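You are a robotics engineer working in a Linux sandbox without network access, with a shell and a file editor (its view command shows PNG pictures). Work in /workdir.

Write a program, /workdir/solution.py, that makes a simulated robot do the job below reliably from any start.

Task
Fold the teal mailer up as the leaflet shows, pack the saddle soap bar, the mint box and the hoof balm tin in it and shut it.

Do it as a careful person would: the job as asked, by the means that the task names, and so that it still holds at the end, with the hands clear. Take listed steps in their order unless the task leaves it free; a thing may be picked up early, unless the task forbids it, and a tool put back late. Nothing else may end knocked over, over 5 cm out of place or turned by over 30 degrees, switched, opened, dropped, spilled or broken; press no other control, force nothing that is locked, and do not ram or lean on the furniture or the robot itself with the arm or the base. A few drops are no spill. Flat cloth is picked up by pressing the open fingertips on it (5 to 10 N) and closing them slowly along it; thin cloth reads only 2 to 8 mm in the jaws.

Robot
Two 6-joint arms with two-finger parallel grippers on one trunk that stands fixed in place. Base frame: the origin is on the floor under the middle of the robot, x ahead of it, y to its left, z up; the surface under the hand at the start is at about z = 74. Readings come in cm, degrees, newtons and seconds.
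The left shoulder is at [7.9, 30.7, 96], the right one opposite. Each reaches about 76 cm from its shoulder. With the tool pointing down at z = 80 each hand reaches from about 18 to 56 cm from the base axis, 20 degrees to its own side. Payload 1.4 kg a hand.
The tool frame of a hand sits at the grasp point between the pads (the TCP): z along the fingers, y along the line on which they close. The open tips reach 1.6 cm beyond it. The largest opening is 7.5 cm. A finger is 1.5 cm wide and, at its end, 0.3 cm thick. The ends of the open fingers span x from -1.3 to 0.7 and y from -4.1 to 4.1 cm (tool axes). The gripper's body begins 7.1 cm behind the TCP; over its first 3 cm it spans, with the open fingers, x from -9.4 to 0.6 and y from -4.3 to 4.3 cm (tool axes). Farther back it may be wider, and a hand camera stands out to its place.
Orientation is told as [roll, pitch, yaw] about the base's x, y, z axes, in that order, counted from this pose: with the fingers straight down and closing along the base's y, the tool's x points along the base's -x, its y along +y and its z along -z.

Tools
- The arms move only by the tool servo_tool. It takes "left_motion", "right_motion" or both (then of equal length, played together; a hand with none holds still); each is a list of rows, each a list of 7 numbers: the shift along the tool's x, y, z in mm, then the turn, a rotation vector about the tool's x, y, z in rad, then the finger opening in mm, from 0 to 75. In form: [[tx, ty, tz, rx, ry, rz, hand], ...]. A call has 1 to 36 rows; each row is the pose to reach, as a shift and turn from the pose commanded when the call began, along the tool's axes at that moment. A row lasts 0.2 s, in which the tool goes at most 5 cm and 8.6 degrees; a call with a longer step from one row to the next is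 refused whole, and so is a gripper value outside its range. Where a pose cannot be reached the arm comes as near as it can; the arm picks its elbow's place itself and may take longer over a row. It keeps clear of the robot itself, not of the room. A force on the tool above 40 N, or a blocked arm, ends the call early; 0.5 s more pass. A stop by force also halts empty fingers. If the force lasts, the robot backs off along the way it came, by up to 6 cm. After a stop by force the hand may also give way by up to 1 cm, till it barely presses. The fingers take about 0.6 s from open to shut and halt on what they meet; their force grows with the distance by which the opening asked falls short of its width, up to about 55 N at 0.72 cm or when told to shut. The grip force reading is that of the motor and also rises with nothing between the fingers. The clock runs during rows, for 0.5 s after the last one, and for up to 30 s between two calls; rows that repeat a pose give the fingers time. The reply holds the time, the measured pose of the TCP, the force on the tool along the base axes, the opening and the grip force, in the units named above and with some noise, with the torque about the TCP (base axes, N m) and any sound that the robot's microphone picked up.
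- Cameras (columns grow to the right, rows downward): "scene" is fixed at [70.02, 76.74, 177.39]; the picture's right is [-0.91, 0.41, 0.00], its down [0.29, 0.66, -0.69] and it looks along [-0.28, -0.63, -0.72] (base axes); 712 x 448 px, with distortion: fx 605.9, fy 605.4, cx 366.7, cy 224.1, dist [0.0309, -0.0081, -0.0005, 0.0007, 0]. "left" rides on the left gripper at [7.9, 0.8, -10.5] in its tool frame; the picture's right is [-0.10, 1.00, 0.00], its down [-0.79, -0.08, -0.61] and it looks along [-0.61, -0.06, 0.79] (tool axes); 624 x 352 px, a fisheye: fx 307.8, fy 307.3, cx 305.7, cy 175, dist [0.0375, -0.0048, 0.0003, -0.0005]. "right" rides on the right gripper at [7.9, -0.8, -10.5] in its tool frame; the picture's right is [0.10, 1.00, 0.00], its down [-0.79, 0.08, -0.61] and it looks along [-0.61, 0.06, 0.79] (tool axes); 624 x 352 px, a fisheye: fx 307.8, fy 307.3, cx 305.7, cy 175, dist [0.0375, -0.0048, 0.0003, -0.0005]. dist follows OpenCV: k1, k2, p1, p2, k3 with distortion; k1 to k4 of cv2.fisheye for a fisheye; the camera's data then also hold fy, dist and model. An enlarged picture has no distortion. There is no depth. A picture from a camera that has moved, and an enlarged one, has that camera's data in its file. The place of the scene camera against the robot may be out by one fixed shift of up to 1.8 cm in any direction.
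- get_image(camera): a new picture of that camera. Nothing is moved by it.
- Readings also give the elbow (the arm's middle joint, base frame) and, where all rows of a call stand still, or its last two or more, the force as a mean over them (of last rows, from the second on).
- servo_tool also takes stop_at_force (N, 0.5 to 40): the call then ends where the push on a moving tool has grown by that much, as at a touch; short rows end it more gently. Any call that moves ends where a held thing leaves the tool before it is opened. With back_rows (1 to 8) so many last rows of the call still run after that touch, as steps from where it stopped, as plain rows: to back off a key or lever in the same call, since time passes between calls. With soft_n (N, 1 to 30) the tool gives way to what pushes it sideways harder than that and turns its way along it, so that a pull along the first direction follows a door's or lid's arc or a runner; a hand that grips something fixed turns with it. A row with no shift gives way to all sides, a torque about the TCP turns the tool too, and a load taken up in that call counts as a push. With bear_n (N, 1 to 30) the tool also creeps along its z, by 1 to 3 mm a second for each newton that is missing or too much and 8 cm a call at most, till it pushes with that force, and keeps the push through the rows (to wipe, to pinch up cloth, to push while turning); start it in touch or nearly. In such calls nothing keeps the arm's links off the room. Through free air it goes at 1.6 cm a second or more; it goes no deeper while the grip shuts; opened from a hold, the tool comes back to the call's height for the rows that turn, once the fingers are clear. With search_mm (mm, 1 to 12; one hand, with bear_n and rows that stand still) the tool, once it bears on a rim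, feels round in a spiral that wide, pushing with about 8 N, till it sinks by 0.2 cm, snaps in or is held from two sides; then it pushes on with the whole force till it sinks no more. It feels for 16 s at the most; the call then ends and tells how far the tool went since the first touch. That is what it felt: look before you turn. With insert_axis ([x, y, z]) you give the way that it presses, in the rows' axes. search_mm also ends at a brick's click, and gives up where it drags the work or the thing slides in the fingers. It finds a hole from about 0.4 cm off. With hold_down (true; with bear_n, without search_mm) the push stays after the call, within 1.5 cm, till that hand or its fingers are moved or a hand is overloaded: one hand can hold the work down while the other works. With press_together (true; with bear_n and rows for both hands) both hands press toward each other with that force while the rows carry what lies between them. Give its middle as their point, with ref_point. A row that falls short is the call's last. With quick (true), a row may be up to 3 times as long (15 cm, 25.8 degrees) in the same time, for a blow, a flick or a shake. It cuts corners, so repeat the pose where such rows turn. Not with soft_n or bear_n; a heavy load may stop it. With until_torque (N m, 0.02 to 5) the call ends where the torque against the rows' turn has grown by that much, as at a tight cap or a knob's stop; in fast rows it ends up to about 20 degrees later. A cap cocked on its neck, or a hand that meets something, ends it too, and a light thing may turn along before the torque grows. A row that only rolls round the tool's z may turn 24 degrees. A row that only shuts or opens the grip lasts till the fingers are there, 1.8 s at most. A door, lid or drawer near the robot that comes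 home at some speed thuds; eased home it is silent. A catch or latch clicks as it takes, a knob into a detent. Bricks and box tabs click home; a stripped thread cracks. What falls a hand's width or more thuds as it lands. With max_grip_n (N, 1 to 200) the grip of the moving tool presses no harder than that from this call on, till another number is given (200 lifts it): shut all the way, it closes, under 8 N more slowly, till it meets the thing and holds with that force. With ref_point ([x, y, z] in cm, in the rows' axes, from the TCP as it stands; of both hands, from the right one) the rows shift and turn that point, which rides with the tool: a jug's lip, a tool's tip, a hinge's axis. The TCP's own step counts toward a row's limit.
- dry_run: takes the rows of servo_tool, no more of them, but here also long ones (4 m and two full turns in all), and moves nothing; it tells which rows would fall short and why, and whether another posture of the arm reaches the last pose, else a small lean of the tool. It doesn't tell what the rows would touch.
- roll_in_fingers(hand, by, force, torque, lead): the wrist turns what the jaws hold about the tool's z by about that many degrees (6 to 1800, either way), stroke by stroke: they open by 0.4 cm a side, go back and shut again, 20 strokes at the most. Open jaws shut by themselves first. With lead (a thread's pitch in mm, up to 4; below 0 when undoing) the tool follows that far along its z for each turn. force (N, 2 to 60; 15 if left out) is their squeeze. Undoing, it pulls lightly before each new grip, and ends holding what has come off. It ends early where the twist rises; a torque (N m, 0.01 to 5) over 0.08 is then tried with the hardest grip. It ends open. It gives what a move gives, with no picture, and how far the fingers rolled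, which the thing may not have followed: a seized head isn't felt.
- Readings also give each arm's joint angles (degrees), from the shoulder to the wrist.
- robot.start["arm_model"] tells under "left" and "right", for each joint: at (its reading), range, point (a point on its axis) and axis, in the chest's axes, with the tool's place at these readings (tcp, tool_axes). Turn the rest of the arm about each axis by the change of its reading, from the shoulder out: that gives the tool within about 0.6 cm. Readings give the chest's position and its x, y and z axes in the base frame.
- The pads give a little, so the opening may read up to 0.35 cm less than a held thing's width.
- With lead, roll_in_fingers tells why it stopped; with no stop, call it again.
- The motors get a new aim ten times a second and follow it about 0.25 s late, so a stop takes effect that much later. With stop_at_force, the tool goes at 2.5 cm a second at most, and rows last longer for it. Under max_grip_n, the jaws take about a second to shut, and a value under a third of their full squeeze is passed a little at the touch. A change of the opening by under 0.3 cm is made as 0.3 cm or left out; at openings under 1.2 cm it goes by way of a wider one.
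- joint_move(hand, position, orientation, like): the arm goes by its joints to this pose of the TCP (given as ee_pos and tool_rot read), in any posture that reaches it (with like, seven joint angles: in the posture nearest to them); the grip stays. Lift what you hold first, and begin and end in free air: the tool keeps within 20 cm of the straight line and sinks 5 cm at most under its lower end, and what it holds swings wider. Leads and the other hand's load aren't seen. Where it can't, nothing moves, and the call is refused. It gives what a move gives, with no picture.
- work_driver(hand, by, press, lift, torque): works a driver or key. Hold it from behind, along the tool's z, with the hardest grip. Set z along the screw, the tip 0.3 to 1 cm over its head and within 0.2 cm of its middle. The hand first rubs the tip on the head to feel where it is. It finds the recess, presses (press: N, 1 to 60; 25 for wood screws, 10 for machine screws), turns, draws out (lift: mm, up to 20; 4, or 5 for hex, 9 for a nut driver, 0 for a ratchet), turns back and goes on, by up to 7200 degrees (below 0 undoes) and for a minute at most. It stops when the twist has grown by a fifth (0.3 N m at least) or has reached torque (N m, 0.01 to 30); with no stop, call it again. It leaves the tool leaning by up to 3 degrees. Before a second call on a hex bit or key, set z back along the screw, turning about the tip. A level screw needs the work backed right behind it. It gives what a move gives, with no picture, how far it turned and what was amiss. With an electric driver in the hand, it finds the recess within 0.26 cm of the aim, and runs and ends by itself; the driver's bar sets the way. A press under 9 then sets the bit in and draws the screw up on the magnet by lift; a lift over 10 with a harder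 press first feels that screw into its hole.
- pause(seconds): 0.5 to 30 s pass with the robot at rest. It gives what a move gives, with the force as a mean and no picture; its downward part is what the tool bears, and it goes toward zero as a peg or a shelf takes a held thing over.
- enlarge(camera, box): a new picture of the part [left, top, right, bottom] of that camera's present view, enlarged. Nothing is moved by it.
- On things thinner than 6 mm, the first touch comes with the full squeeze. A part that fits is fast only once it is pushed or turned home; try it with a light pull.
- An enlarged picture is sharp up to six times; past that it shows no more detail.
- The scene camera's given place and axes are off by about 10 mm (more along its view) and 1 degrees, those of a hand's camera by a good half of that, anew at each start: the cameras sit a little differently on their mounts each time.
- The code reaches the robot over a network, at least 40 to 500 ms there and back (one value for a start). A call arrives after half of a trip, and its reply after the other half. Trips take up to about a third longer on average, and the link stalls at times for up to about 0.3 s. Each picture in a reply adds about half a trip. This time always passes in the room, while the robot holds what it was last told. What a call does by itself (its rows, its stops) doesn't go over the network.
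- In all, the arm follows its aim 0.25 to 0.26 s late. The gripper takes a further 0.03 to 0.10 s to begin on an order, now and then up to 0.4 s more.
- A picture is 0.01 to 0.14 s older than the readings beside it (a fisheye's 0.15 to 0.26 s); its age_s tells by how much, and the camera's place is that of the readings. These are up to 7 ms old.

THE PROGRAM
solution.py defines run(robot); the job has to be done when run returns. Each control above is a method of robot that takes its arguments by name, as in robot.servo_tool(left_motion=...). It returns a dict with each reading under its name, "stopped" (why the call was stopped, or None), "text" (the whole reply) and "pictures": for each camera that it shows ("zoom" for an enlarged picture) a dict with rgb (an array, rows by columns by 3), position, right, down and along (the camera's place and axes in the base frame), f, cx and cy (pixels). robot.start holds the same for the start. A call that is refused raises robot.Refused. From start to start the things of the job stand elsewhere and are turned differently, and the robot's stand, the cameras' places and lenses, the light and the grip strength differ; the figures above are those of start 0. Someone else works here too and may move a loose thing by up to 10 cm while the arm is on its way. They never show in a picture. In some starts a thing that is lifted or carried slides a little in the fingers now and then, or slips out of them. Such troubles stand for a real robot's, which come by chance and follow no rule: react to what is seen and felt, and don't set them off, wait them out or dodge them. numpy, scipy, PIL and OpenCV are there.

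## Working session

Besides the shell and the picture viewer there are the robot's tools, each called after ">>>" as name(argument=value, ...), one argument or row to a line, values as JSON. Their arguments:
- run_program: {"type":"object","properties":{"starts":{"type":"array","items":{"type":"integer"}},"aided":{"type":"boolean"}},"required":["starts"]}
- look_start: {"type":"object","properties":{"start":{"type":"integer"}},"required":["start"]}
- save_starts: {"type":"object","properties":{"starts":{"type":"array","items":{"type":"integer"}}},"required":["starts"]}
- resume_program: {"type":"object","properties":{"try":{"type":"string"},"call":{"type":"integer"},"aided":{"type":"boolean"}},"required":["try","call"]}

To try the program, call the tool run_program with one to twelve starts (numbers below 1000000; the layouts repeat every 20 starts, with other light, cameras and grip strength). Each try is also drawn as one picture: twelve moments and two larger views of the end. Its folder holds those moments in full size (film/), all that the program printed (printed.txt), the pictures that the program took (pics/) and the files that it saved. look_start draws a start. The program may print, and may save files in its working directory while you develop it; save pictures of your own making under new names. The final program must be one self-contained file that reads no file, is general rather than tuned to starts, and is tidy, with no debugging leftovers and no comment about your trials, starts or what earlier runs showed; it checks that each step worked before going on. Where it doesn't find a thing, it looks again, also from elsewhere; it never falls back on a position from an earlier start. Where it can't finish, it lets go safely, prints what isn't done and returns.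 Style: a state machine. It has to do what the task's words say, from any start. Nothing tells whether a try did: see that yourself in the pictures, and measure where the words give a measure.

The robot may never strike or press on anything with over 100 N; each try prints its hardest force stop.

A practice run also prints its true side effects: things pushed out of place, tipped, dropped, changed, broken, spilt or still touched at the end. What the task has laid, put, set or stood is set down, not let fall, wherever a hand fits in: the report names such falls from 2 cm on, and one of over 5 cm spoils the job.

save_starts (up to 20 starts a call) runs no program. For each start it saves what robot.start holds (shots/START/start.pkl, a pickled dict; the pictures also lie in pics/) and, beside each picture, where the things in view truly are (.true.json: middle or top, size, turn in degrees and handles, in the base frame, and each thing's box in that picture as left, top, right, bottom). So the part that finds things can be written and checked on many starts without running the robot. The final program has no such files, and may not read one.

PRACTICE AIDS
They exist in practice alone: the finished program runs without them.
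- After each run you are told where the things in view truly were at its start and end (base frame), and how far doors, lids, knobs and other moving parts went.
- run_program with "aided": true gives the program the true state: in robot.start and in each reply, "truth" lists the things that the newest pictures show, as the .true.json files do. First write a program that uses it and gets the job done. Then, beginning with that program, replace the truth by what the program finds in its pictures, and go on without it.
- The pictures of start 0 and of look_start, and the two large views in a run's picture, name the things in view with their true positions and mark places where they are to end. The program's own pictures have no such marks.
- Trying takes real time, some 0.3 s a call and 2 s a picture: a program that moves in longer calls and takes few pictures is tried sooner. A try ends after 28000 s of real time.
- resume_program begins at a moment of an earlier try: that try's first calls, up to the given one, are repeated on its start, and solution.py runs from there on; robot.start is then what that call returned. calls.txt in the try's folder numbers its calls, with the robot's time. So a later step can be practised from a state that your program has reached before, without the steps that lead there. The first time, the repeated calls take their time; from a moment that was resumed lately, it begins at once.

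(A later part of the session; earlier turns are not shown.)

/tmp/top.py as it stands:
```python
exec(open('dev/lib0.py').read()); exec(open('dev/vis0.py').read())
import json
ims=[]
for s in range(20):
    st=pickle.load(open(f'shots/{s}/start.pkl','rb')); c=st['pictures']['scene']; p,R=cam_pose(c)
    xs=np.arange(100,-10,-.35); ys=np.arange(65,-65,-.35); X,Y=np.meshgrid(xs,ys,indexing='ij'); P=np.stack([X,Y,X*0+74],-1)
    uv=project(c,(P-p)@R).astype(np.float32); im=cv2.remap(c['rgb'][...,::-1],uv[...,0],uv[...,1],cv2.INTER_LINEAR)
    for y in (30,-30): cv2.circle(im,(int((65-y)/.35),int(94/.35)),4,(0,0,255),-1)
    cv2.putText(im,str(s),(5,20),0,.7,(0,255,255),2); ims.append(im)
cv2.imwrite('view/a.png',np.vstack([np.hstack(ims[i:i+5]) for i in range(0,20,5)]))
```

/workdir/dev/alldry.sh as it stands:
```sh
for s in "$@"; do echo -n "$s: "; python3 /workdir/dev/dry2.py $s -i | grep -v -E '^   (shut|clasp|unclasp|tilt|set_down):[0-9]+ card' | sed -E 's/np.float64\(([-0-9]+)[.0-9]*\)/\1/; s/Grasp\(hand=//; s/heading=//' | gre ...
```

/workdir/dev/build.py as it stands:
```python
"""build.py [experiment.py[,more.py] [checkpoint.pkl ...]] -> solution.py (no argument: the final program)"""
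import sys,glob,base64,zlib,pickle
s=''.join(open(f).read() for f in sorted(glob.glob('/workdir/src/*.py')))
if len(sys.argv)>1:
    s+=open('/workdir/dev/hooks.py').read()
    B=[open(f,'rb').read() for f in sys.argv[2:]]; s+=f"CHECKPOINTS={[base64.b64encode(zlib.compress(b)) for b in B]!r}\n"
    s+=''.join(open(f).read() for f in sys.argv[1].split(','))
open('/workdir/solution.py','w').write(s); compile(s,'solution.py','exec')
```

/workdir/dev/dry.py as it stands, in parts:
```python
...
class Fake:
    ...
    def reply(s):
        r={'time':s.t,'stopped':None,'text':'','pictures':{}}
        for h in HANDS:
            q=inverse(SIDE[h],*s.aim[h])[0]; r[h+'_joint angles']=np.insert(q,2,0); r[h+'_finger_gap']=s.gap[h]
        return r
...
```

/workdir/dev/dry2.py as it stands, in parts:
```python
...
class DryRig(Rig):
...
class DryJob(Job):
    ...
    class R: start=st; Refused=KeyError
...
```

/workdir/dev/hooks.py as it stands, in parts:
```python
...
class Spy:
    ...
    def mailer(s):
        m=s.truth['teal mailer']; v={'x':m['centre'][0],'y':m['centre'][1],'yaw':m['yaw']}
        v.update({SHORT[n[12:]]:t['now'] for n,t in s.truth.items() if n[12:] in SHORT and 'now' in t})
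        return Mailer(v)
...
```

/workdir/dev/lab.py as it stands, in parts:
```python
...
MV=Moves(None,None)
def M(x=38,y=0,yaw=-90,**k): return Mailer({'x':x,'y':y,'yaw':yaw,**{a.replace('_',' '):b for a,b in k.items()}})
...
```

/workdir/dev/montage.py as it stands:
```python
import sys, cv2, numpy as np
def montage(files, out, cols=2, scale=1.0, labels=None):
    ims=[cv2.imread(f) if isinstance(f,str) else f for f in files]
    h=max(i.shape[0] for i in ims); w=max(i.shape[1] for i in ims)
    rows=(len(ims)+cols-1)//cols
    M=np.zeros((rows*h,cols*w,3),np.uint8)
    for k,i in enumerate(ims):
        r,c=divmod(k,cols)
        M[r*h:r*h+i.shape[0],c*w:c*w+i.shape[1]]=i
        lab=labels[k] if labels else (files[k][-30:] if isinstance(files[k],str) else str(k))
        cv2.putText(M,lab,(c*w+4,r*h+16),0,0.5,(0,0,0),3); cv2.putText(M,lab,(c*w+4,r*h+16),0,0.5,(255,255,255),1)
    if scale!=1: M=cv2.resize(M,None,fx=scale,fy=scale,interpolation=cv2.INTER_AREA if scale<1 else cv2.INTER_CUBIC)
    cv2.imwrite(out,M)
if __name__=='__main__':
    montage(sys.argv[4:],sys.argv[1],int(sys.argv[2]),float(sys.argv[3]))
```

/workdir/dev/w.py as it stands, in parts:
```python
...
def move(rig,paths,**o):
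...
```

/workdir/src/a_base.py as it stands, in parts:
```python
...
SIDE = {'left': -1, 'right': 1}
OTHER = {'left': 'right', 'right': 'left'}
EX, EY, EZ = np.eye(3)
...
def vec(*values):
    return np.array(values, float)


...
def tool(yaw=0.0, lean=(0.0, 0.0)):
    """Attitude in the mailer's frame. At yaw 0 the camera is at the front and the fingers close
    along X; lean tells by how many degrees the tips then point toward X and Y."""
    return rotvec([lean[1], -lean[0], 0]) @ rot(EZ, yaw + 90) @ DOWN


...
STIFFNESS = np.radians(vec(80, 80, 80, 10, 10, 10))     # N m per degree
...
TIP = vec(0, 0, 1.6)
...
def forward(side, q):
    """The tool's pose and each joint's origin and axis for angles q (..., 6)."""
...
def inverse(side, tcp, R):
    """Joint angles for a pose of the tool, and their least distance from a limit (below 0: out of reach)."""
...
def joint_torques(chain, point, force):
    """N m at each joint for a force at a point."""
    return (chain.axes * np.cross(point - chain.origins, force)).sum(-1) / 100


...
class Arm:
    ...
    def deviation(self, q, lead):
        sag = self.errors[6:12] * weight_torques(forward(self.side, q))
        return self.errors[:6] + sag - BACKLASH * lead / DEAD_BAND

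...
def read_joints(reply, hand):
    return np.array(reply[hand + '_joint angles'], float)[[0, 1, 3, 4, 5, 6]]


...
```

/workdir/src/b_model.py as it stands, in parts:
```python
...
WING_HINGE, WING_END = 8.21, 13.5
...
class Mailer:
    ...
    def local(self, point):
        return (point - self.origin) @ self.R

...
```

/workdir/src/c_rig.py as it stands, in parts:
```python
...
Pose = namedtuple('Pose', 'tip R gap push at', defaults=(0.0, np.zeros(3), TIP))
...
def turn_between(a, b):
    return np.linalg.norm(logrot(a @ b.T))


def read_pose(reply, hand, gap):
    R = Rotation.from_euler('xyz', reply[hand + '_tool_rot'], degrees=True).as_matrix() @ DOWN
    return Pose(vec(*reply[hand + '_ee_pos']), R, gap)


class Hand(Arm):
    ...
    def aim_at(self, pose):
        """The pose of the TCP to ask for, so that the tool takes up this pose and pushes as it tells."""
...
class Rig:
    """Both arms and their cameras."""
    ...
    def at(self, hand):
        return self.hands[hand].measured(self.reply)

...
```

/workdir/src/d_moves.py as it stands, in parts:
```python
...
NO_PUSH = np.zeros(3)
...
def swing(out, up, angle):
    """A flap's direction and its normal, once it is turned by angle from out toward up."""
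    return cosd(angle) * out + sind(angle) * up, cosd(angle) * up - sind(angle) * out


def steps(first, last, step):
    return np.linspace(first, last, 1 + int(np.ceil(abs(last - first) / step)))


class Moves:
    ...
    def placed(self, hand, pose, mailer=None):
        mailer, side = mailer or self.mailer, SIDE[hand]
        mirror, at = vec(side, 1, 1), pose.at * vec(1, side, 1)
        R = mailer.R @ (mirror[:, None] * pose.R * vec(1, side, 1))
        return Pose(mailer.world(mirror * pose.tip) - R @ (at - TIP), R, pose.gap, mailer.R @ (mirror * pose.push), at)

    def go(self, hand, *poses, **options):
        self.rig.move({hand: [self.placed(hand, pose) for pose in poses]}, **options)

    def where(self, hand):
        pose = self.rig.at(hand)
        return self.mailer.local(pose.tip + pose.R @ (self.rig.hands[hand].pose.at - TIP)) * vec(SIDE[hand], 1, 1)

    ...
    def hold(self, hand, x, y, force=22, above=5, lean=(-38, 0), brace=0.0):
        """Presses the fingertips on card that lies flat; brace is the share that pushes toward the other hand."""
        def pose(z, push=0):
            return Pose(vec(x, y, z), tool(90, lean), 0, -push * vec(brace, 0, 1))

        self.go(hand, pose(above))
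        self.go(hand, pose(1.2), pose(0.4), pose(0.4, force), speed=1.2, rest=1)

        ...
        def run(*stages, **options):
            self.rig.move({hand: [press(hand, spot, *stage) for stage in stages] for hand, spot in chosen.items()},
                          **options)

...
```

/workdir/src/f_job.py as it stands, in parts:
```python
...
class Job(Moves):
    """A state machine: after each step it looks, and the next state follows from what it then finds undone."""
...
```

>>> resume_program(
  try="086_start10",
  call=115,
  aided=true,
)

```text
start 10: the program ran to its end; ended at 273 s after 18 calls; force stops 0; side effects: none; picture: runs/087_start10/film.png
truly, at the start (base frame, cm): teal mailer middle [37.2, 0.3, 74.1], turned -128.0 degrees; saddle soap bar middle [48.9, 30.4, 74.9], turned 56.0 degrees; teal mailer inside top [37.5, 0.1, 74.3], turned -128.0 degrees; mint box middle [60.0, 27.3, 74.8], turned 177.0 degrees; hoof balm tin middle [60.9, -21.6, 74.9], turned 68.0 degrees; teal mailer right outer wall middle [29.5, -9.5, 74.1], turned to -0.0 degrees (shut 90.0, open 0.0); teal mailer right wall top middle [27.3, -12.2, 74.1], turned to -0.0 degrees (shut 90.0, open 0.0); teal mailer right front ear middle [23.8, -3.5, 74.1], turned to -0.0 degrees (shut 90.0, open 0.0); teal mailer right inner wall middle [25.2, -14.9, 74.1], turned to -0.0 degrees (shut 90.0, open 0.0); teal mailer right back ear middle [36.7, -13.5, 74.1], turned to 0.0 degrees (shut 90.0, open 0.0); teal mailer front wall middle [30.7, 5.5, 74.1], turned to 0.0 degrees (shut 90.0, open 0.0); teal mailer back wall middle [43.7, -4.8, 74.1], turned to -0.0 degrees (shut 90.0, open 0.0); teal mailer right lid wing middle [43.6, -18.1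, 74.1], turned to 0.0 degrees (shut 90.0, open 0.0); teal mailer lid middle [50.1, -9.8, 74.1], turned to -0.0 degrees (shut 90.0, open 0.0); teal mailer left front ear middle [37.8, 14.2, 74.1], turned to -0.0 degrees (shut 90.0, open 0.0); teal mailer left outer wall middle [45.0, 10.2, 74.1], turned to -0.0 degrees (shut 90.0, open 0.0)
truly, at the end (base frame, cm): teal mailer middle [38.9, 2.4, 74.2], turned -90.0 degrees; saddle soap bar middle [48.9, 30.4, 74.9], turned 56.0 degrees; teal mailer inside top [39.3, 2.4, 74.3], turned -90.0 degrees; mint box middle [60.0, 27.3, 74.8], turned 177.0 degrees; hoof balm tin middle [58.1, -26.0, 74.9], turned 64.0 degrees; teal mailer right wall top middle [38.8, -13.6, 74.2], turned to 0.4 degrees (shut 90.0, open 0.0); teal mailer right outer wall middle [38.8, -10.1, 74.2], turned to -0.0 degrees (shut 90.0, open 0.0); teal mailer right inner wall middle [38.7, -17.0, 74.2], turned to -0.0 degrees (shut 90.0, open 0.0); teal mailer left front ear middle [30.8, 13.7, 74.2], turned to 0.0 degrees (shut 90.0, open 0.0); teal mailer right front ear middle [30.6, -8.8, 74.2], turned to 0.0 degrees (shut 90.0, open 0.0); teal mailer left wall top middle [39.0, 18.4, 74.2], turned to 0.1 degrees (shut 90.0, open 0.0); teal mailer left outer wall middle [39.0, 14.9, 74.2], turned to 0.0 degrees (shut 90.0, open 0.0); teal mailer left inner wall middle [39.0, 21.8, 74.2], turned to 0.0 degrees (shut 90.0, open 0.0); teal mailer right back ear middle [47.0, -8.9, 74.2], turned to 0.0 degrees (shut 90.0, open 0.0); teal mailer left back ear middle [47.1, 13.6, 74.2], turned to 0.1 degrees (shut 90.0, open 0.0); teal mailer front wall middle [30.6, 2.5, 74.2], turned to 0.0 degrees (shut 90.0, open 0.0)
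truly, parts that move: teal mailer right outer wall turns from 90 (shut) to 0 (open) degrees: -0 at the start, -0 to -0 on the way, -0 at the end; teal mailer right wall top turns from 90 (shut) to 0 (open) degrees: -0 at the start, -0 to 0.4 on the way, 0.4 at the end; teal mailer right front ear turns from 90 (shut) to 0 (open) degrees: -0 at the start, -0 to -0 on the way, 0 at the end; teal mailer right inner wall turns from 90 (shut) to 0 (open) degrees: -0 at the start, -0 to -0 on the way, -0 at the end; teal mailer right back ear turns from 90 (shut) to 0 (open) degrees: 0 at the start, 0 to 0 on the way, 0 at the end; teal mailer front wall turns from 90 (shut) to 0 (open) degrees: 0 at the start, 0 to 0 on the way, 0 at the end; teal mailer back wall turns from 90 (shut) to 0 (open) degrees: -0 at the start, -0 to -0 on the way, -0 at the end; teal mailer right lid wing turns from 90 (shut) to 0 (open) degrees: 0 at the start, 0 to 6.2 on the way, 0.5 at the end
```

```bash
cd /workdir; cut -c1-220 runs/087_start10/log.txt; ls runs/087_start10/pics | head -30
```

```text
115 t247 crease
    116 crease r tip=[20.1 10.1 12. ] e=[ 0.1  0.1 -0. ] dR=[ 0. -0.  0.] g=3.70
        M(38.9,2.4,74.2,-91) rw=0 front=0
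    118 hold l tip=[ 7.  15.8  3.1] e=[-0.   0.3  0.2] dR=[ 1. -0.  1.] g=0.00
        M(38.9,2.4,74.2,-91) lid=0 back=-0 rw=0
    120 hold l tip=[ 7.  14.8  0. ] e=[-0.  -0.7 -0.4] dR=[-1. -1. -1.] g=0.00
        M(38.9,2.4,74.2,-91) lid=0 back=-0 rw=0
    122 scoop l(idle) tip=[ 7.  14.8  0. ] e=[ 0.  -0.7 -0.4] dR=[-1. -1. -1.] g=0.00
    122 scoop r tip=[12.5 17.1  3.4] e=[ 0.1 -0.1  0.1] dR=[0. 0. 0.] g=3.70
        M(38.9,2.4,74.2,-91) rw=0 lid=0 back=-0
    124 scoop l(idle) tip=[ 7.  14.8  0.1] e=[-0.  -0.7 -0.3] dR=[-1. -1. -1.] g=0.00
    124 scoop r tip=[12.7 16.9  0.3] e=[ 0.2 -0.3 -0.2] dR=[-0. -0. -0.] g=3.66
        M(38.9,2.4,74.2,-91) rw=0 lid=0 back=-0
    126 scoop l(idle) tip=[ 6.9 14.8  0. ] e=[-0.1 -0.7 -0.4] dR=[-1. -1. -1.] g=0.00
    126 scoop r tip=[11.  16.9  0.5] e=[-0.7 -0.3  0.2] dR=[-0.  1.  0.] g=3.46
        M(38.9,2.4,74.2,-91) rw=-0 lid=0 back=-0
   ! 128 stopped in row 6 (right hand): the arm was blocked (hand on something outside); the commanded pose is now the measured one []
    128 scoop r tip=[11.3 16.8  1. ] e=[0. 0. 0.] dR=[0. 0. 0.] g=3.40
        M(38.9,2.4,74.2,-91) rw=6 lid=0 back=-0
crease - stopped in row 6 (right hand): the arm was blocked (hand on something outside); the commanded pose is now the measured one
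  saw a0.88 M(38.4,0.3,-94)  | [ 0.    0.02 -0.28] 
143_right.json
143_right.png
146_zoom.json
146_zoom.png
148_zoom.json
148_zoom.png
150_zoom.json
150_zoom.png
152_zoom.json
152_zoom.png
154_zoom.json
154_zoom.png
157_zoom.json
157_zoom.png
159_zoom.json
159_zoom.png
162_left.json
162_left.png
163_right.json
163_right.png
```

```bash
cd /workdir; export OMP_NUM_THREADS=1; cat > /tmp/g3.py <<'E'
exec(open('/workdir/dev/lab.py').read())
def info(m,hand='right',angle=16,press=10,lean=(-10,15)):
    hinge=vec(WING_HINGE,17.2,0.3); length=WING_END-WING_HINGE
    push=-press*swing(EX,EZ,angle/2)[0]+min(angle/6,1.5)*EZ
    pose=Pose(hinge+length*swing(EX,EZ,angle)[0],tool(0,lean),3.5,push,TIP-1.75*EY)
    p=MV.placed(hand,pose,m); q,mg=inverse(SIDE[hand],p.tip-p.R@TIP,p.R); ch=forward(SIDE[hand],q)
    give=joint_torques(ch,ch.tcp+ch.R@p.at,p.push)/STIFFNESS
    a=forward(SIDE[hand],q+give)
    print(m['x'],m['y'],m['yaw'],'q',q.round(0),'mg',round(mg),'give',give.round(1),'off',(a.tcp-ch.tcp).round(1),round(np.linalg.norm(a.tcp-ch.tcp),1),'turn',round(turn_between(a.R,ch.R)))
for m in (M(38.3,.2,-94),M(39.1,1,-93),M(38.4,-.3,-92),M(29,-1.5,-94),M(33.7,3.6,-87),M(35.4,1,-94)): info(m)
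E
python3 /tmp/g3.py; cat dev/body.py | head -40
```

```text
38.3 0.2 -94 q [17. 57. 67. 38. 86. 21.] mg 20 give [ 3.4 -0.5 -0.9 -5.2 -9.6  2.5] off [0.4 6.4 2. ] 6.7 turn 12
39.1 1 -93 q [17. 61. 60. 42. 86. 21.] mg 15 give [ 3.4 -0.5 -0.8 -5.1 -9.6  2.5] off [0.1 6.5 2. ] 6.8 turn 12
38.4 -0.3 -92 q [16. 59. 64. 40. 85. 19.] mg 17 give [ 3.4 -0.5 -0.8 -4.7 -9.7  2.5] off [0.  6.4 1.9] 6.7 turn 12
29 -1.5 -94 q [ 18.  38. 103.  21.  86.  23.] mg 57 give [ 2.7 -0.6 -1.1 -5.5 -9.5  2.5] off [1.  5.5 2.1] 6.0 turn 13
33.7 3.6 -87 q [24. 55. 71. 37. 86. 21.] mg 23 give [ 3.3 -0.5 -0.9 -5.2 -9.6  2.5] off [-0.4  6.3  2. ] 6.6 turn 12
35.4 1 -94 q [18. 51. 79. 33. 87. 23.] mg 30 give [ 3.1 -0.6 -1.  -5.6 -9.5  2.5] off [0.6 6.2 2.1] 6.6 turn 13
# collision cloud of an arm: x,y,z,radius,part
PART=['tip','finger','body','motor','camera','wrist','arm']
_HC={}
def hand_cloud(gap,side,fine=False):
    key=(round(gap,1),side,fine)
    if key in _HC: return _HC[key]
    P=[]; s1,s2=(.4,.5) if fine else (.9,1.3)
    for d in np.linspace(0,8.7,1+int(8.7/s1)):
        xf=np.interp(d,[0,2,4,6,7.5,8.7],[-.8,-1.6,-2.8,-5.3,-8.5,-9.4])
        for x in np.linspace(xf,.6,2+int((.6-xf)/s2)):
            for s in (-1,1):
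                for t in (0,.3+.22*d): P.append((x,s*min(gap/2+t,max(4.3,gap/2+.3+.22*min(d,6))),1.6-d,0,0 if d<(1.5 if fine else 3) else 1))
    for d in np.linspace(8.7,11.7,1+int(3/s2)):
        for x in np.linspace(-9.4,.6,1+int(10/s2)):
            for y in np.linspace(-4.3,4.3,1+int(8.6/s2)):
                if d<8.8 or x in(-9.4,.6) or abs(y)==4.3: P.append((x,y,1.6-d,0,2))
    for d in (14,15.5,17,18.2): P.append((-4.4,0,1.6-d,3.1,3))
    for t in np.linspace(0,1,10 if fine else 6): P.append((-1.5+9.4*t,-.8*side*t,-13.5+3*t,.6+1.2*(t==1),4))
    _HC[key]=np.array(P); return _HC[key]
def cloud(side,q,gap,fine=False):
    c=forward(side,q); H=hand_cloud(gap,side,fine); P=[np.c_[c.tcp+H[:,:3]@c.R.T,H[:,3:]]]; _,sh,el,kn,wr,_=c.origins; out=-side*c.axes[4]; ax=c.axes[3]
    P.append([(*wr,3.5,5),(*(wr+3*out),3.6,5),(*(wr+5.8*out),3.7,5),(*((wr+kn)/2+2.5*out),2.5,5),(*(wr+kn)/2,3,5),(*(kn+1.2*ax),3.5,5),(*(kn-1.2*ax),3.5,5)])
    P.append([(*(el+(kn-el)*t),3.8,6) for t in np.linspace(.1,.9,8)])
    return np.concatenate(P)
```

```bash
cd /workdir; python3 dev/montage.py view/a.png 2 1 runs/087_start10/pics/15[4-9]_zoom.png runs/087_start10/pics/152_zoom.png
```

```text
(no output)
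```

View /workdir/view/a.png

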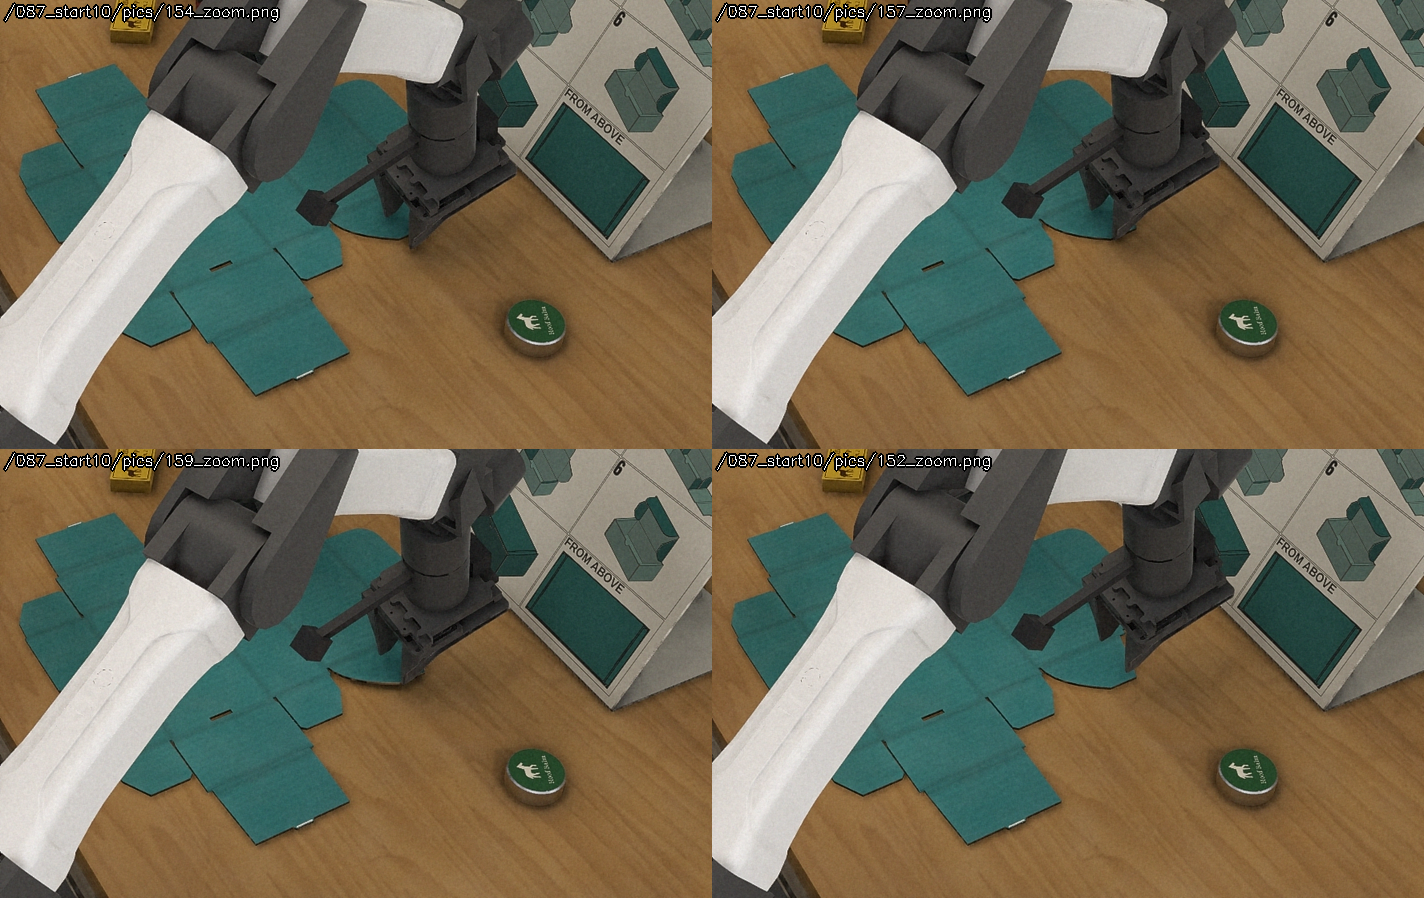

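```bash
cd /workdir; grep -rhoE "the arm was blocked[^;]*" runs/*/log.txt runs/*/printed.txt | sort | uniq -c; grep -rlE "was blocked" runs/*/log.txt runs/*/printed.txt | tr '\n' ' '; for r in 054 ; do grep -h -B8 -A3 "was blocked" runs/${r}_*/printed.txt runs/${r}_*/log.txt 2>/dev/null| cut -c1-230 | head -50; done
```

```text
      4 the arm was blocked
      2 the arm was blocked (forearm on something outside)
     12 the arm was blocked (hand on something outside)
runs/042_start7/log.txt runs/051_start7/log.txt runs/054_start7/log.txt runs/057_start7/log.txt runs/086_start10/log.txt runs/087_start10/log.txt #52 t102  M(38.1,-0.8,-99) tilt0  ? lid,tuck
   ! 55 stopped in row 16 (left hand): the arm was blocked (hand on something outside); the commanded pose is now the measured one []
('held')
                       ~~~~^^^^^^^^^^^^^^^^^^^^^^^^^^^^^^^^^^^^^^^^^^^^^^^
  File "solution.py", line 914, in go
--
    ~~~~~~~~~~~~~^^^^^^^^^^^^^^^^^^^^^^^^^^^^^^^^^^^^^^^^^^^^^^^^^^^^^^^^^^^^^^^^
  File "solution.py", line 525, in move
    self.play({hand: poses + poses[-1:] * rest for hand, poses in steps.items()}, **options)
    ~~~~~~~~~^^^^^^^^^^^^^^^^^^^^^^^^^^^^^^^^^^^^^^^^^^^^^^^^^^^^^^^^^^^^^^^^^^^^^^^^^^^^^^^
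  File "solution.py", line 533, in play
    aims = self.send(aims, options)
  File "solution.py", line 561, in send
    raise Setback(trouble)
<run_path>.Setback: stopped in row 16 (left hand): the arm was blocked (hand on something outside); the commanded pose is now the measured one
```

```bash
cd /workdir; for r in 042 051 057; do echo == $r; grep -h -B4 -m2 "! .*was blocked" runs/${r}_*/log.txt | cut -c1-200; done; cat runs/087_start10/printed.txt | cut -c1-400 | tail; ls runs/087_start10/
```

```text
== 042
#101 t223 front M(37.6,-0.2,-89) tilt0 front~18 back~155 tuck~-2 lfe=-9 lbe=-32 rfe=-9 rbe~-31 rw=15 ? front,back,lid,tuck
saved walls call 101
   ! 104 stopped in row 17 (left hand): the arm was blocked (forearm on something outside); the commanded pose is now the measured one []
== 051
#86 t204 r[ 7.2  9.5 11.5] e[0.4 2.4 3.3] g7.50/0 M(37.7,0.2,-83) tilt40 front=109 back=4 lid=1 lfe=-13 lbe~1 lw~1 lo=8 rfe=-13 rbe=-1 rw=14 ro=6 ? tuck
#88 t208 r[7.3 6.9 5. ] e[0.5 1.2 0.9] g7.50/0 M(37.5,0.2,-83) tilt43 front=112 back=2 lid=-2 lfe=-13 lbe~1 lw~1 lo=8 rfe~-13 rbe=1 rw=72 ro=6 ? tuck
#90 t211 r[7.  4.4 5.3] e[ 0.2 -1.3  1.2] g0.36/51 M(37.9,0.3,-83) tilt38 front=107 back=36 lid=-7 lfe=-13 lbe~1 lw~1 lo=9 rfe~-13 rbe=3 rw=80 ro=4 ? tuck
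#92 t216 r[7.7 6.2 4.4] e[0.9 4.2 1.7] g0.24/51 M(38.3,0.2,-84) tilt25 front=94 back=77 lid=-8 lfe=-13 lbe~1 lw~1 lo=6 rfe=-13 rbe=6 rw=81 ro=4 ? tuck
   ! 93 stopped in row 12 (right hand): the arm was blocked; the commanded pose is now the measured one []
== 057
#74 t147 r[7.2 6.9 7.6] e[ 0.4 -0.2 -0.6] g7.50/1 M(38.0,-0.4,-90) tilt0 front=19 back=86 lbe=1 lo=1 rw=18 ? 
#76 t151 r[6.7 4.  3.6] e[-0.1 -1.7 -0.5] g7.50/0 M(38.0,-0.4,-90) tilt0 front=19 back=89 lid=2 lbe=1 lo=1 rw=16 ? 
#78 t154 r[6.8 4.9 4.4] e[-0.  -0.8  0.3] g0.27/10 M(37.9,-0.5,-91) tilt0 front=19 back=84 lid=-2 lbe=1 lo=1 rw=3 ? 
#80 t159 r[6.7 4.7 5. ] e[-0.1  2.6  2.3] g0.33/13 M(37.9,-0.5,-91) tilt0 front=19 back=105 lid=-14 lbe=1 lw=1 lo=1 rw=3 ? 
   ! 81 stopped in row 12 (right hand): the arm was blocked; the commanded pose is now the measured one []
calls.txt
ck_133.pkl
film
film.png
log.txt
pics
printed.txt
rec_133_look.pkl
solution.py
```

```bash
cd /workdir; cat dev/dry2.py
```

```text
"""dry2.py layout: runs the job on an ideal robot and reports reach and clearances."""
import sys,glob,json,pickle
exec(open('/workdir/dev/top.py').read().split("if __name__")[0])
def truth(s):
    T={}
    for f in glob.glob(f'/workdir/shots/{s}/pics/*.true.json'):
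        d=json.load(open(f)); T.update({t['name']:t for t in (d if isinstance(d,list) else d.get('things',d))})
    return T
VERBOSE='-v' in sys.argv
class DryRig(Rig):
    t=0; job=None
    def play(rig,steps,**o):
        W={}; n=len(next(iter(steps.values()))); rig.t+=n*.2+.9
        def low(k,v,i,what):
            if k not in W or v<W[k][0]: W[k]=(v,i,what)
        f=sys._getframe(1)
        while f.f_code.co_name in ('move','go','play','both','travel','run'): f=f.f_back
        m=rig.job.mailer; tree=m and card_tree(m)
        for i in range(n):
            A={h:cloud(a.side,inverse(a.side,*(a.aim_at(steps[h][i]) if h in steps else a.aim)[:2])[0],a.pose.gap) for h,a in rig.hands.items()}
            if i%2 and i<n-1: continue
            C={}
            for h,a in rig.hands.items():
                q,mg=a.joints(a.pose); C[h]=c=cloud(a.side,q,a.pose.gap)
                if h not in steps: continue
                low('reach',mg,i,f'{h[0]} {q.round(0)}'); k=c[:,4]>0; z=c[k,2]-c[k,3]-TABLE; low('table',z.min(),i,h[0]+PART[int(c[k,4][z.argmin()])])
                low('platform',min(room(c),room(A[h])),i,h[0])
                if tree and (f.f_code.co_name in Job.__dict__ or f.f_code.co_name in Carrier.__dict__ or f.f_code.co_name!=rig.last or f.f_code.co_name in('hold','clasp','unclasp','let_go','drag')):
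                    k=c[:,4]>(0 if f.f_code.co_name not in Job.__dict__ else -1); d,j=tree[0].query(c[k,:3]); d=d-c[k,3]-CARD/2; low('card',d.min(),i,f'{h[0]}{PART[int(c[k,4][d.argmin()])]}/{NAMES[tree[1][j[d.argmin()]]]}')
            for key,a,b in (('hands',C['left'],C['right']),('aims',A['left'],A['right'])):
                low(key,apart(a,b),i,'')
        for h in steps: rig.hands[h].aim=rig.hands[h].aim_at(steps[h][-1])
        rig.last=f.f_code.co_name
        lim={'reach':5,'table':.25,'platform':.8,'hands':2.5,'aims':2,'card':.5}
        bad=[f'{k} {v:.1f}@{i}/{n} {w}' for k,(v,i,w) in W.items() if v<lim[k]]
        if bad: print(f'   {f.f_code.co_name}:{f.f_lineno}','; '.join(bad))
    def wait(rig,s=.5): rig.t+=s
    def at(rig,h): return rig.hands[h].pose._replace(gap=rig.job.width if rig.laden else .25)
    def view(rig,h,p=None): rig.t+=.5
class DryJob(Job):
    def survey(j):
        for pose in SURVEY: j.both(pose,SQUARE,rest=5)
        j.mailer=j.blank; j.plan=Plan(j.ground); j.lead=j.plan.lead; j.spots=dict(j.true); print([p.origin[:2].tolist()+[p['yaw']] for p in (j.plan.first,j.plan.work)],j.lead)
    def fit_arms(j,b,v): return b
    def measure(j,v): return j.mailer
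    def pick(j,item,*a): j.width=item.width; return super().pick(item,*a)
    def find(j,item,v,boxed=False): return j.true[item.name]
    def lock_side(j,h,*a): super().lock_side(h,*a); return True
    def attempt(j,state): print(f't{j.rig.t:.0f}',*state); super().attempt(state)
_set,_fetch=Carrier.set_down,Carrier.fetch
def set_down(c,item,g,centre,*a): _set(c,item,g,centre,*a); c.rig.job.true[item.name]=Spot(centre,g.heading,1); print('   set',centre[:2],g)
def fetch(c,item,spot,goal,m): r=c.rig.job.true[item.name]=_fetch(c,item,spot,goal,m); print('   fetched',spot.centre[:2],r.centre[:2]); return r
Carrier.set_down,Carrier.fetch=set_down,fetch
def ground_for(edge,foot,turn=0):
    g=Ground.__new__(Ground); u=MAP_POINTS@vec(cosd(turn),sind(turn),0); v=MAP_POINTS@vec(-sind(turn),cosd(turn),0); g.table=depth_inside((u>edge)&(u<foot+20*(np.abs(v)>22))&(np.abs(v)<(66 if turn else 54))); g.room=foot-u; return g
EDGE={0:(10.6,57.9,-44),7:(25,73,0),13:(26,74,0),1:(10,57,0),3:(10,58,0),16:(10,57,0),10:(20,68,0),6:(22,69,0),17:(25,73,0),15:(22,70,0),9:(22,70,0),12:(22,70,0)}
if __name__=='__main__':
    s=int(sys.argv[1]); st=pickle.load(open(f'/workdir/shots/{s}/start.pkl','rb')); T=truth(s)
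    class R: start=st; Refused=KeyError
    j=DryJob(R); j.rig.__class__=DryRig; j.rig.job=j; j.rig.last=''; m=T['teal mailer']; j.blank=M(*m['centre'][:2],m['yaw']); j.plan=None; j.ground=ground_for(*EDGE.get(s,(14,62,0)))
    j.true={i.name:Spot(vec(*T[i.name]['centre'][:2],TABLE),T[i.name]['yaw'],1) for i in ITEMS}
    if '-i' in sys.argv:
        for n in 'calibrate crease back_wall front_wall ears side tuck wing close'.split():
            def quiet(j,*a,f=getattr(Job,n)):
                p=DryRig.play; DryRig.play=lambda r,steps,**o:[setattr(r.hands[h],'aim',r.hands[h].aim_at(ps[-1])) for h,ps in steps.items()]; f(j,*a); DryRig.play=p
            setattr(DryJob,n,quiet)
        DryJob.attempt=Job.attempt
    j.run(); print('time',round(j.rig.t))
```

```bash
cd /workdir; export OMP_NUM_THREADS=1; cat > /tmp/g4.py <<'E'
import sys
sys.argv=['x','7']
src=open('/workdir/dev/dry2.py').read()
exec(src.split("if __name__=='__main__':")[0])
G={}
def play(rig,steps,**o):
    f=sys._getframe(1); names=[]
    while f: names.append(f.f_code.co_name); f=f.f_back
    names=[n for n in names if n not in('move','go','play','both','travel','run','attempt','<module>')]
    for h,ps in steps.items():
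        a=rig.hands[h]
        for p in ps:
            aim=a.aim_at(p); qa=inverse(a.side,aim.tip,aim.R)[0]; d=qa-a.q; off=np.linalg.norm(aim.tip-(p.tip-p.R@TIP)); tr=turn_between(aim.R,p.R)
            k=(names[0],names[-1]); g=G.setdefault(k,np.zeros(8)); G[k]=np.maximum(g,np.r_[np.abs(d+a.deviation(a.q,a.lead)),off,tr])
        a.aim=aim
DryRig.play=play
exec("if 1:"+src.split("if __name__=='__main__':")[1].replace("j.run()","DryJob.attempt=Job.attempt; j.run()"))
for k,g in G.items():
    if g[:6].max()>5: print(k,g.round(1))
E
python3 /tmp/g4.py
```

```text
[[38.5, 0.0, -90], [38.5, 0.0, -90]] right
   set [38.3  3. ] Grasp(hand='left', heading=0.0, lean=35)
   set [38.3 -2.4] Grasp(hand='left', heading=0.0, lean=12)
   set [38.3 -6. ] Grasp(hand='right', heading=90.0, lean=12)
time 76
('hold', 'crease') [ 1.1  8.5  4.8 11.9  5.4  0.9 12.3 22.6]
('scoop', 'crease') [ 3.9  2.1  1.7  3.3  9.1  3.4  9.2 13.8]
('let_go', 'crease') [ 0.9  7.7  4.4 10.6  4.9  0.9 11.1 20.2]
('hold', 'back_wall') [ 0.4  7.8  5.1 15.4  4.3  0.9 14.3 27. ]
('bend_back_wall', 'back_wall') [ 1.4  4.2  4.1  9.9 10.7  4.   7.5 18.7]
('let_go', 'back_wall') [ 0.4  7.1  4.7 13.8  3.7  0.9 12.9 24.1]
('hold', 'front_wall') [ 0.4  8.2  4.9  7.8  8.4  0.9 11.4 20.2]
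('bend_front_wall', 'front_wall') [ 1.8  2.6  2.5  5.4  6.7  2.6  6.1 10.9]
('let_go', 'front_wall') [ 0.4  7.5  4.5  6.9  7.4  0.9 10.3 18. ]
('clasp', 'ears') [ 0.4  5.7  2.   5.1  5.1  0.9  5.9 12. ]
('unclasp', 'ears') [ 0.4  5.1  1.6  4.3  4.6  0.9  5.  10.3]
('clasp', 'side') [ 0.4  5.7  2.   5.1  5.1  0.9  5.9 12. ]
('raise_side', 'side') [ 0.7  5.7  2.   6.8  5.1  1.2  6.6 13.8]
('tilt', 'side') [ 0.4  5.1  1.6  4.3  4.6  0.9  5.  10.3]
('unclasp', 'side') [ 0.4  5.1  2.2  6.   4.6  0.9  5.6 12. ]
('fold_tuck', 'tuck') [1.5 2.6 2.4 6.3 2.4 2.4 5.  9.3]
('circle', 'tuck') [1.1 2.7 1.9 6.2 2.3 1.1 4.9 9.1]
('stand_lid', 'tuck') [0.5 2.8 2.  3.2 5.4 1.  2.1 5.6]
('lower_lid', 'close') [0.4 2.3 1.8 5.2 2.1 1.8 3.2 6. ]
```

```bash
cd /workdir; cat > dev/o.py <<'E'
COUNT=0
_send=Rig.send
def send(rig,aims,options):
    last={h:aims[-1][h] for h in aims[-1]}
    try: return _send(rig,aims,options)
    finally:
        for h,aim in last.items():
            a=rig.hands[h]; p=read_pose(rig.reply,h,0)
            print('      ',rig.robot.n,h[0],len(aims),'dq',(inverse(a.side,aim.tip,aim.R)[0]-read_joints(rig.reply,h)).round(1),'d',(aim.tip-p.tip).round(1),'F',rig.reply[h+'_contact_force'],'tip',JOB.mailer.local(rig.at(h).tip).round(1))
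Rig.send=send
def FIRST(job):
    lead,other=job.lead,OTHER[job.lead]
    job.go(lead, Pose(vec(20, 10, 12), tool(10, (-15, 12)), 3.5))
    job.hold(other, 7, 15.5, 21, 3, (-33, 8), 0.2)
    hand=lead; hinge=vec(WING_HINGE, 17.2, 0); length=WING_END-WING_HINGE; lean=(-10,15); press=10
    def pose(place, push=NO_PUSH): return Pose(place, tool(0, lean), 3.5, push, TIP - 1.75 * EY)
    def arc(angle):
        push = -press * swing(EX, EZ, angle / 2)[0] + min(angle / 6, 1.5) * EZ
        return pose(hinge + length * swing(EX, EZ, angle)[0], push)
    landing = hinge + (length + 0.7) * EX
    job.go(hand, pose(landing + 3 * EZ))
    job.go(hand, pose(landing + EZ), pose(landing + 0.2 * EZ), pose(landing + 0.2 * EZ, -3 * EZ), speed=0.6, rest=2)
    hinge = hinge + job.where(hand)[2] * EZ
    job.go(hand, pose(arc(0).tip, -2 * EX - 3 * EZ), pose(arc(0).tip, -press * EX - 3 * EZ), arc(0), speed=0.3)
    for angle in range(4,41,4):
        job.go(hand, arc(angle), speed=0.5)
    raise SystemExit
E
python3 dev/build.py dev/w.py,dev/o.py runs/086_start10/ck_115.pkl
```

```text
(no output)
```

>>> resume_program(
  try="086_start10",
  call=115,
)

```text
start 10: the program ran to its end; ended at 264 s after 7 calls; force stops 0; side effects: prize box lid is still touched; prize box right dust is still touched; picture: runs/088_start10/film.png
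truly, at the start (base frame, cm): teal mailer middle [37.2, 0.3, 74.1], turned -128.0 degrees; saddle soap bar middle [48.9, 30.4, 74.9], turned 56.0 degrees; teal mailer inside top [37.5, 0.1, 74.3], turned -128.0 degrees; mint box middle [60.0, 27.3, 74.8], turned 177.0 degrees; hoof balm tin middle [60.9, -21.6, 74.9], turned 68.0 degrees; teal mailer right outer wall middle [29.5, -9.5, 74.1], turned to -0.0 degrees (shut 90.0, open 0.0); teal mailer right wall top middle [27.3, -12.2, 74.1], turned to -0.0 degrees (shut 90.0, open 0.0); teal mailer right front ear middle [23.8, -3.5, 74.1], turned to -0.0 degrees (shut 90.0, open 0.0); teal mailer right inner wall middle [25.2, -14.9, 74.1], turned to -0.0 degrees (shut 90.0, open 0.0); teal mailer right back ear middle [36.7, -13.5, 74.1], turned to 0.0 degrees (shut 90.0, open 0.0); teal mailer front wall middle [30.7, 5.5, 74.1], turned to 0.0 degrees (shut 90.0, open 0.0); teal mailer back wall middle [43.7, -4.8, 74.1], turned to -0.0 degrees (shut 90.0, open 0.0); teal mailer right lid wing middle [43.6, -18.1, 74.1], turned to 0.0 degrees (shut 90.0, open 0.0); teal mailer lid middle [50.1, -9.8, 74.1], turned to -0.0 degrees (shut 90.0, open 0.0); teal mailer left front ear middle [37.8, 14.2, 74.1], turned to -0.0 degrees (shut 90.0, open 0.0); teal mailer left outer wall middle [45.0, 10.2, 74.1], turned to -0.0 degrees (shut 90.0, open 0.0)
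truly, at the end (base frame, cm): teal mailer middle [38.9, 2.4, 74.2], turned -91.0 degrees; saddle soap bar middle [48.9, 30.4, 74.9], turned 56.0 degrees; teal mailer inside top [39.3, 2.4, 74.3], turned -91.0 degrees; mint box middle [60.0, 27.3, 74.8], turned 177.0 degrees; hoof balm tin middle [58.1, -26.0, 74.9], turned 64.0 degrees; teal mailer right lid wing middle [55.2, -8.2, 74.2], turned to 0.8 degrees (shut 90.0, open 0.0); teal mailer left lid wing middle [55.4, 12.8, 74.2], turned to 0.2 degrees (shut 90.0, open 0.0); teal mailer left back ear middle [47.2, 13.6, 74.2], turned to 0.1 degrees (shut 90.0, open 0.0); teal mailer lid middle [55.4, 2.3, 74.1], turned to 0.0 degrees (shut 90.0, open 0.0); teal mailer right back ear middle [47.0, -8.9, 74.2], turned to 0.0 degrees (shut 90.0, open 0.0); teal mailer back wall middle [47.2, 2.4, 74.1], turned to -0.0 degrees (shut 90.0, open 0.0); teal mailer tuck flap middle [63.1, 2.2, 74.2], turned to 0.0 degrees (shut 90.0, open 0.0); teal mailer left outer wall middle [39.0, 14.9, 74.2], turned to 0.0 degrees (shut 90.0, open 0.0); teal mailer right outer wall middle [38.8, -10.1, 74.2], turned to -0.0 degrees (shut 90.0, open 0.0); teal mailer right wall top middle [38.8, -13.6, 74.2], turned to 0.4 degrees (shut 90.0, open 0.0); teal mailer left wall top middle [39.0, 18.4, 74.2], turned to 0.1 degrees (shut 90.0, open 0.0)
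truly, parts that move: teal mailer right outer wall turns from 90 (shut) to 0 (open) degrees: -0 at the start, -0 to -0 on the way, -0 at the end; teal mailer right wall top turns from 90 (shut) to 0 (open) degrees: -0 at the start, -0 to 0.4 on the way, 0.4 at the end; teal mailer right front ear turns from 90 (shut) to 0 (open) degrees: -0 at the start, -0 to -0 on the way, 0 at the end; teal mailer right inner wall turns from 90 (shut) to 0 (open) degrees: -0 at the start, -0 to -0 on the way, -0 at the end; teal mailer right back ear turns from 90 (shut) to 0 (open) degrees: 0 at the start, 0 to 0 on the way, 0 at the end; teal mailer front wall turns from 90 (shut) to 0 (open) degrees: 0 at the start, 0 to 0 on the way, 0 at the end; teal mailer back wall turns from 90 (shut) to 0 (open) degrees: -0 at the start, -0 to -0 on the way, -0 at the end; teal mailer right lid wing turns from 90 (shut) to 0 (open) degrees: 0 at the start, 0 to 0.8 on the way, 0.8 at the end
```

```bash
cd /workdir; cut -c1-220 runs/088_start10/log.txt
```

```text
       116 r 10 dq [-0.3  1.4 -1.5  1.   0.6  1.1] d [ 0.2 -0.3 -0.3] F [-5.1, -0.4, -0.6] tip [20.2  9.9 12. ]
       117 l 11 dq [-0.3  1.4 -1.4  1.7 -0.9 -1.7] d [-0.2  0.1 -0.6] F [-4.8, 0.8, 0.8] tip [-7.  15.7  3.2]
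       118 l 13 dq [1.2 8.5 4.2 4.7 2.1 0.3] d [-8.3  2.4 -8.5] F [-2.0, 5.4, 24.1] tip [-6.9 14.8  0.1]
       119 r 6 dq [ 0.6  1.7 -1.9  1.7  1.1  1.6] d [-0.2  0.3 -0.7] F [-4.9, -1.7, 0.2] tip [12.6 17.2  3.5]
       120 r 10 dq [ 0.5  2.2  0.6 -0.1  0.6  0.5] d [-1.1 -0.1 -2.3] F [1.0, -0.5, 6.0] tip [12.7 17.   0.3]
       121 r 9 dq [ 3.   0.8 -2.  -4.7 -8.5  2.6] d [0.  5.9 1.6] F [-6.6, -10.8, 1.1] tip [11.  16.9  0.5]
   ! 122 stopped in row 1 (right hand): the arm was blocked (hand on something outside); the commanded pose is now the measured one []
       122 r 1 dq [ 3.3 -2.2 -1.8 -4.6 -9.   2.8] d [0.5 6.5 4.4] F [0.2, -1.6, -1.0] tip [11.3 16.9  0.5]
o
    self.rig.move({hand: [self.placed(hand, pose) for pose in poses]}, **options)
    ~~~~~~~~~~~~~^^^^^^^^^^^^^^^^^^^^^^^^^^^^^^^^^^^^^^^^^^^^^^^^^^^^^^^^^^^^^^^^
  File "solution.py", line 1997, in move
    try: _move(rig,paths,**o)
         ~~~~~^^^^^^^^^^^^^^^
  File "solution.py", line 768, in move
    self.play({hand: poses + poses[-1:] * rest for hand, poses in steps.items()}, **options)
    ~~~~~~~~~^^^^^^^^^^^^^^^^^^^^^^^^^^^^^^^^^^^^^^^^^^^^^^^^^^^^^^^^^^^^^^^^^^^^^^^^^^^^^^^
  File "solution.py", line 776, in play
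    aims = self.send(aims, options)
  File "solution.py", line 2032, in send
    try: return _send(rig,aims,options)
                ~~~~~^^^^^^^^^^^^^^^^^^
  File "solution.py", line 804, in send
    raise Setback(trouble)
<run_path>.Setback: stopped in row 1 (right hand): the arm was blocked (hand on something outside); the commanded pose is now the measured one
```

```bash
cd /workdir; cat > dev/o.py <<'E'
COUNT=0
def FIRST(job):
    rig=job.rig
    lead,other=job.lead,OTHER[job.lead]
    job.go(lead, Pose(vec(20, 10, 12), tool(10, (-15, 12)), 3.5))
    job.hold(other, 7, 15.5, 21, 3, (-33, 8), 0.2)
    held=rig.hands[other].pose
    hand=lead; hinge=vec(WING_HINGE, 17.2, 0); length=WING_END-WING_HINGE; lean=(-10,15)
    def pose(place, push=NO_PUSH): return Pose(place, tool(0, lean), 3.5, push, TIP - 1.75 * EY)
    landing = hinge + (length + 0.7) * EX
    job.go(hand, pose(landing + 3 * EZ))
    job.go(hand, pose(landing + EZ), pose(landing + 0.2 * EZ), pose(landing + 0.2 * EZ, -3 * EZ), speed=0.6, rest=2)
    edge = hinge + job.where(hand)[2] * EZ+length*EX
    job.go(hand, pose(edge, -2 * EX - 3 * EZ), pose(edge, -4 * EX - 3 * EZ), speed=0.3)
    def trial(tag,*poses,h=hand,**o):
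        a=rig.hands[h]; t0=rig.at(h).tip; a0=a.aim; ok='ok'
        qs=[]
        try: job.go(h,*poses,**o)
        except Setback as e: ok=str(e)[:50]
        p=read_pose(rig.reply,h,0)
        print(tag,ok,'moved',np.linalg.norm(rig.at(h).tip-t0).round(2),'aim moved',np.linalg.norm(a.aim.tip-a0.tip).round(1),'lag',np.linalg.norm(a.aim.tip-p.tip).round(1),(inverse(a.side,a.aim.tip,a.aim.R)[0]-read_joints(rig.reply,h)).round(1))
        if ok!='ok':
            rig.move({other:[held._replace(push=NO_PUSH,tip=held.tip+1.5*EZ),]}); rig.move({other:[held]})
            job.go(hand,pose(edge+.5*EX,-2*EZ)); job.go(hand, pose(edge, -2 * EX - 3 * EZ), pose(edge, -4 * EX - 3 * EZ), speed=0.3)
    for f in (6,7,8,9,10): trial(f'step {f}',pose(edge,-f*EX-2*EZ))
    trial('jump 10',pose(edge,-10*EX-2*EZ))
    trial('still 10',pose(edge,-10*EX-2*EZ))
    trial('jump 12',pose(edge,-12*EX-2*EZ))
    trial('back 4',pose(edge,-4*EX-2*EZ))
    def hp(f): return Pose(vec(7,15.5,.4),tool(90,(-33,8)),0,-f*vec(.2,0,1))
    for f in (21,20,0,10,14,18,22,0,22): trial(f'hold {f}',hp(f),h=other)
    raise SystemExit
E
python3 dev/build.py dev/w.py,dev/o.py runs/086_start10/ck_115.pkl
```

```text
(no output)
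```

>>> resume_program(
  try="086_start10",
  call=115,
)

```text
start 10: the program ran to its end; ended at 283 s after 24 calls; force stops 0; side effects: prize box lid is still touched; prize box right dust is still touched; picture: runs/089_start10/film.png
truly, at the start (base frame, cm): teal mailer middle [37.2, 0.3, 74.1], turned -128.0 degrees; saddle soap bar middle [48.9, 30.4, 74.9], turned 56.0 degrees; teal mailer inside top [37.5, 0.1, 74.3], turned -128.0 degrees; mint box middle [60.0, 27.3, 74.8], turned 177.0 degrees; hoof balm tin middle [60.9, -21.6, 74.9], turned 68.0 degrees; teal mailer right outer wall middle [29.5, -9.5, 74.1], turned to -0.0 degrees (shut 90.0, open 0.0); teal mailer right wall top middle [27.3, -12.2, 74.1], turned to -0.0 degrees (shut 90.0, open 0.0); teal mailer right front ear middle [23.8, -3.5, 74.1], turned to -0.0 degrees (shut 90.0, open 0.0); teal mailer right inner wall middle [25.2, -14.9, 74.1], turned to -0.0 degrees (shut 90.0, open 0.0); teal mailer right back ear middle [36.7, -13.5, 74.1], turned to 0.0 degrees (shut 90.0, open 0.0); teal mailer front wall middle [30.7, 5.5, 74.1], turned to 0.0 degrees (shut 90.0, open 0.0); teal mailer back wall middle [43.7, -4.8, 74.1], turned to -0.0 degrees (shut 90.0, open 0.0); teal mailer right lid wing middle [43.6, -18.1, 74.1], turned to 0.0 degrees (shut 90.0, open 0.0); teal mailer lid middle [50.1, -9.8, 74.1], turned to -0.0 degrees (shut 90.0, open 0.0); teal mailer left front ear middle [37.8, 14.2, 74.1], turned to -0.0 degrees (shut 90.0, open 0.0); teal mailer left outer wall middle [45.0, 10.2, 74.1], turned to -0.0 degrees (shut 90.0, open 0.0)
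truly, at the end (base frame, cm): teal mailer middle [38.9, 2.4, 74.2], turned -91.0 degrees; saddle soap bar middle [48.9, 30.4, 74.9], turned 56.0 degrees; teal mailer inside top [39.3, 2.4, 74.3], turned -91.0 degrees; mint box middle [60.0, 27.3, 74.8], turned 177.0 degrees; hoof balm tin middle [58.1, -26.0, 74.9], turned 64.0 degrees; teal mailer right lid wing middle [55.2, -8.2, 74.2], turned to 0.0 degrees (shut 90.0, open 0.0); teal mailer left lid wing middle [55.4, 12.8, 74.2], turned to 0.2 degrees (shut 90.0, open 0.0); teal mailer left back ear middle [47.2, 13.6, 74.2], turned to 0.1 degrees (shut 90.0, open 0.0); teal mailer lid middle [55.4, 2.3, 74.1], turned to 0.0 degrees (shut 90.0, open 0.0); teal mailer right back ear middle [47.0, -8.9, 74.2], turned to 0.0 degrees (shut 90.0, open 0.0); teal mailer back wall middle [47.2, 2.4, 74.1], turned to -0.0 degrees (shut 90.0, open 0.0); teal mailer tuck flap middle [63.1, 2.2, 74.2], turned to 0.0 degrees (shut 90.0, open 0.0); teal mailer left outer wall middle [39.0, 14.9, 74.2], turned to 0.0 degrees (shut 90.0, open 0.0); teal mailer right outer wall middle [38.8, -10.1, 74.2], turned to -0.0 degrees (shut 90.0, open 0.0); teal mailer right wall top middle [38.8, -13.6, 74.2], turned to 0.4 degrees (shut 90.0, open 0.0); teal mailer left wall top middle [39.1, 18.4, 74.2], turned to 0.1 degrees (shut 90.0, open 0.0)
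truly, parts that move: teal mailer right outer wall turns from 90 (shut) to 0 (open) degrees: -0 at the start, -0 to -0 on the way, -0 at the end; teal mailer right wall top turns from 90 (shut) to 0 (open) degrees: -0 at the start, -0 to 0.4 on the way, 0.4 at the end; teal mailer right front ear turns from 90 (shut) to 0 (open) degrees: -0 at the start, -0 to -0 on the way, 0 at the end; teal mailer right inner wall turns from 90 (shut) to 0 (open) degrees: -0 at the start, -0 to -0 on the way, -0 at the end; teal mailer right back ear turns from 90 (shut) to 0 (open) degrees: 0 at the start, 0 to 0 on the way, 0 at the end; teal mailer front wall turns from 90 (shut) to 0 (open) degrees: 0 at the start, 0 to 0 on the way, 0 at the end; teal mailer back wall turns from 90 (shut) to 0 (open) degrees: -0 at the start, -0 to -0 on the way, -0 at the end; teal mailer right lid wing turns from 90 (shut) to 0 (open) degrees: 0 at the start, 0 to 0 on the way, 0 at the end
```

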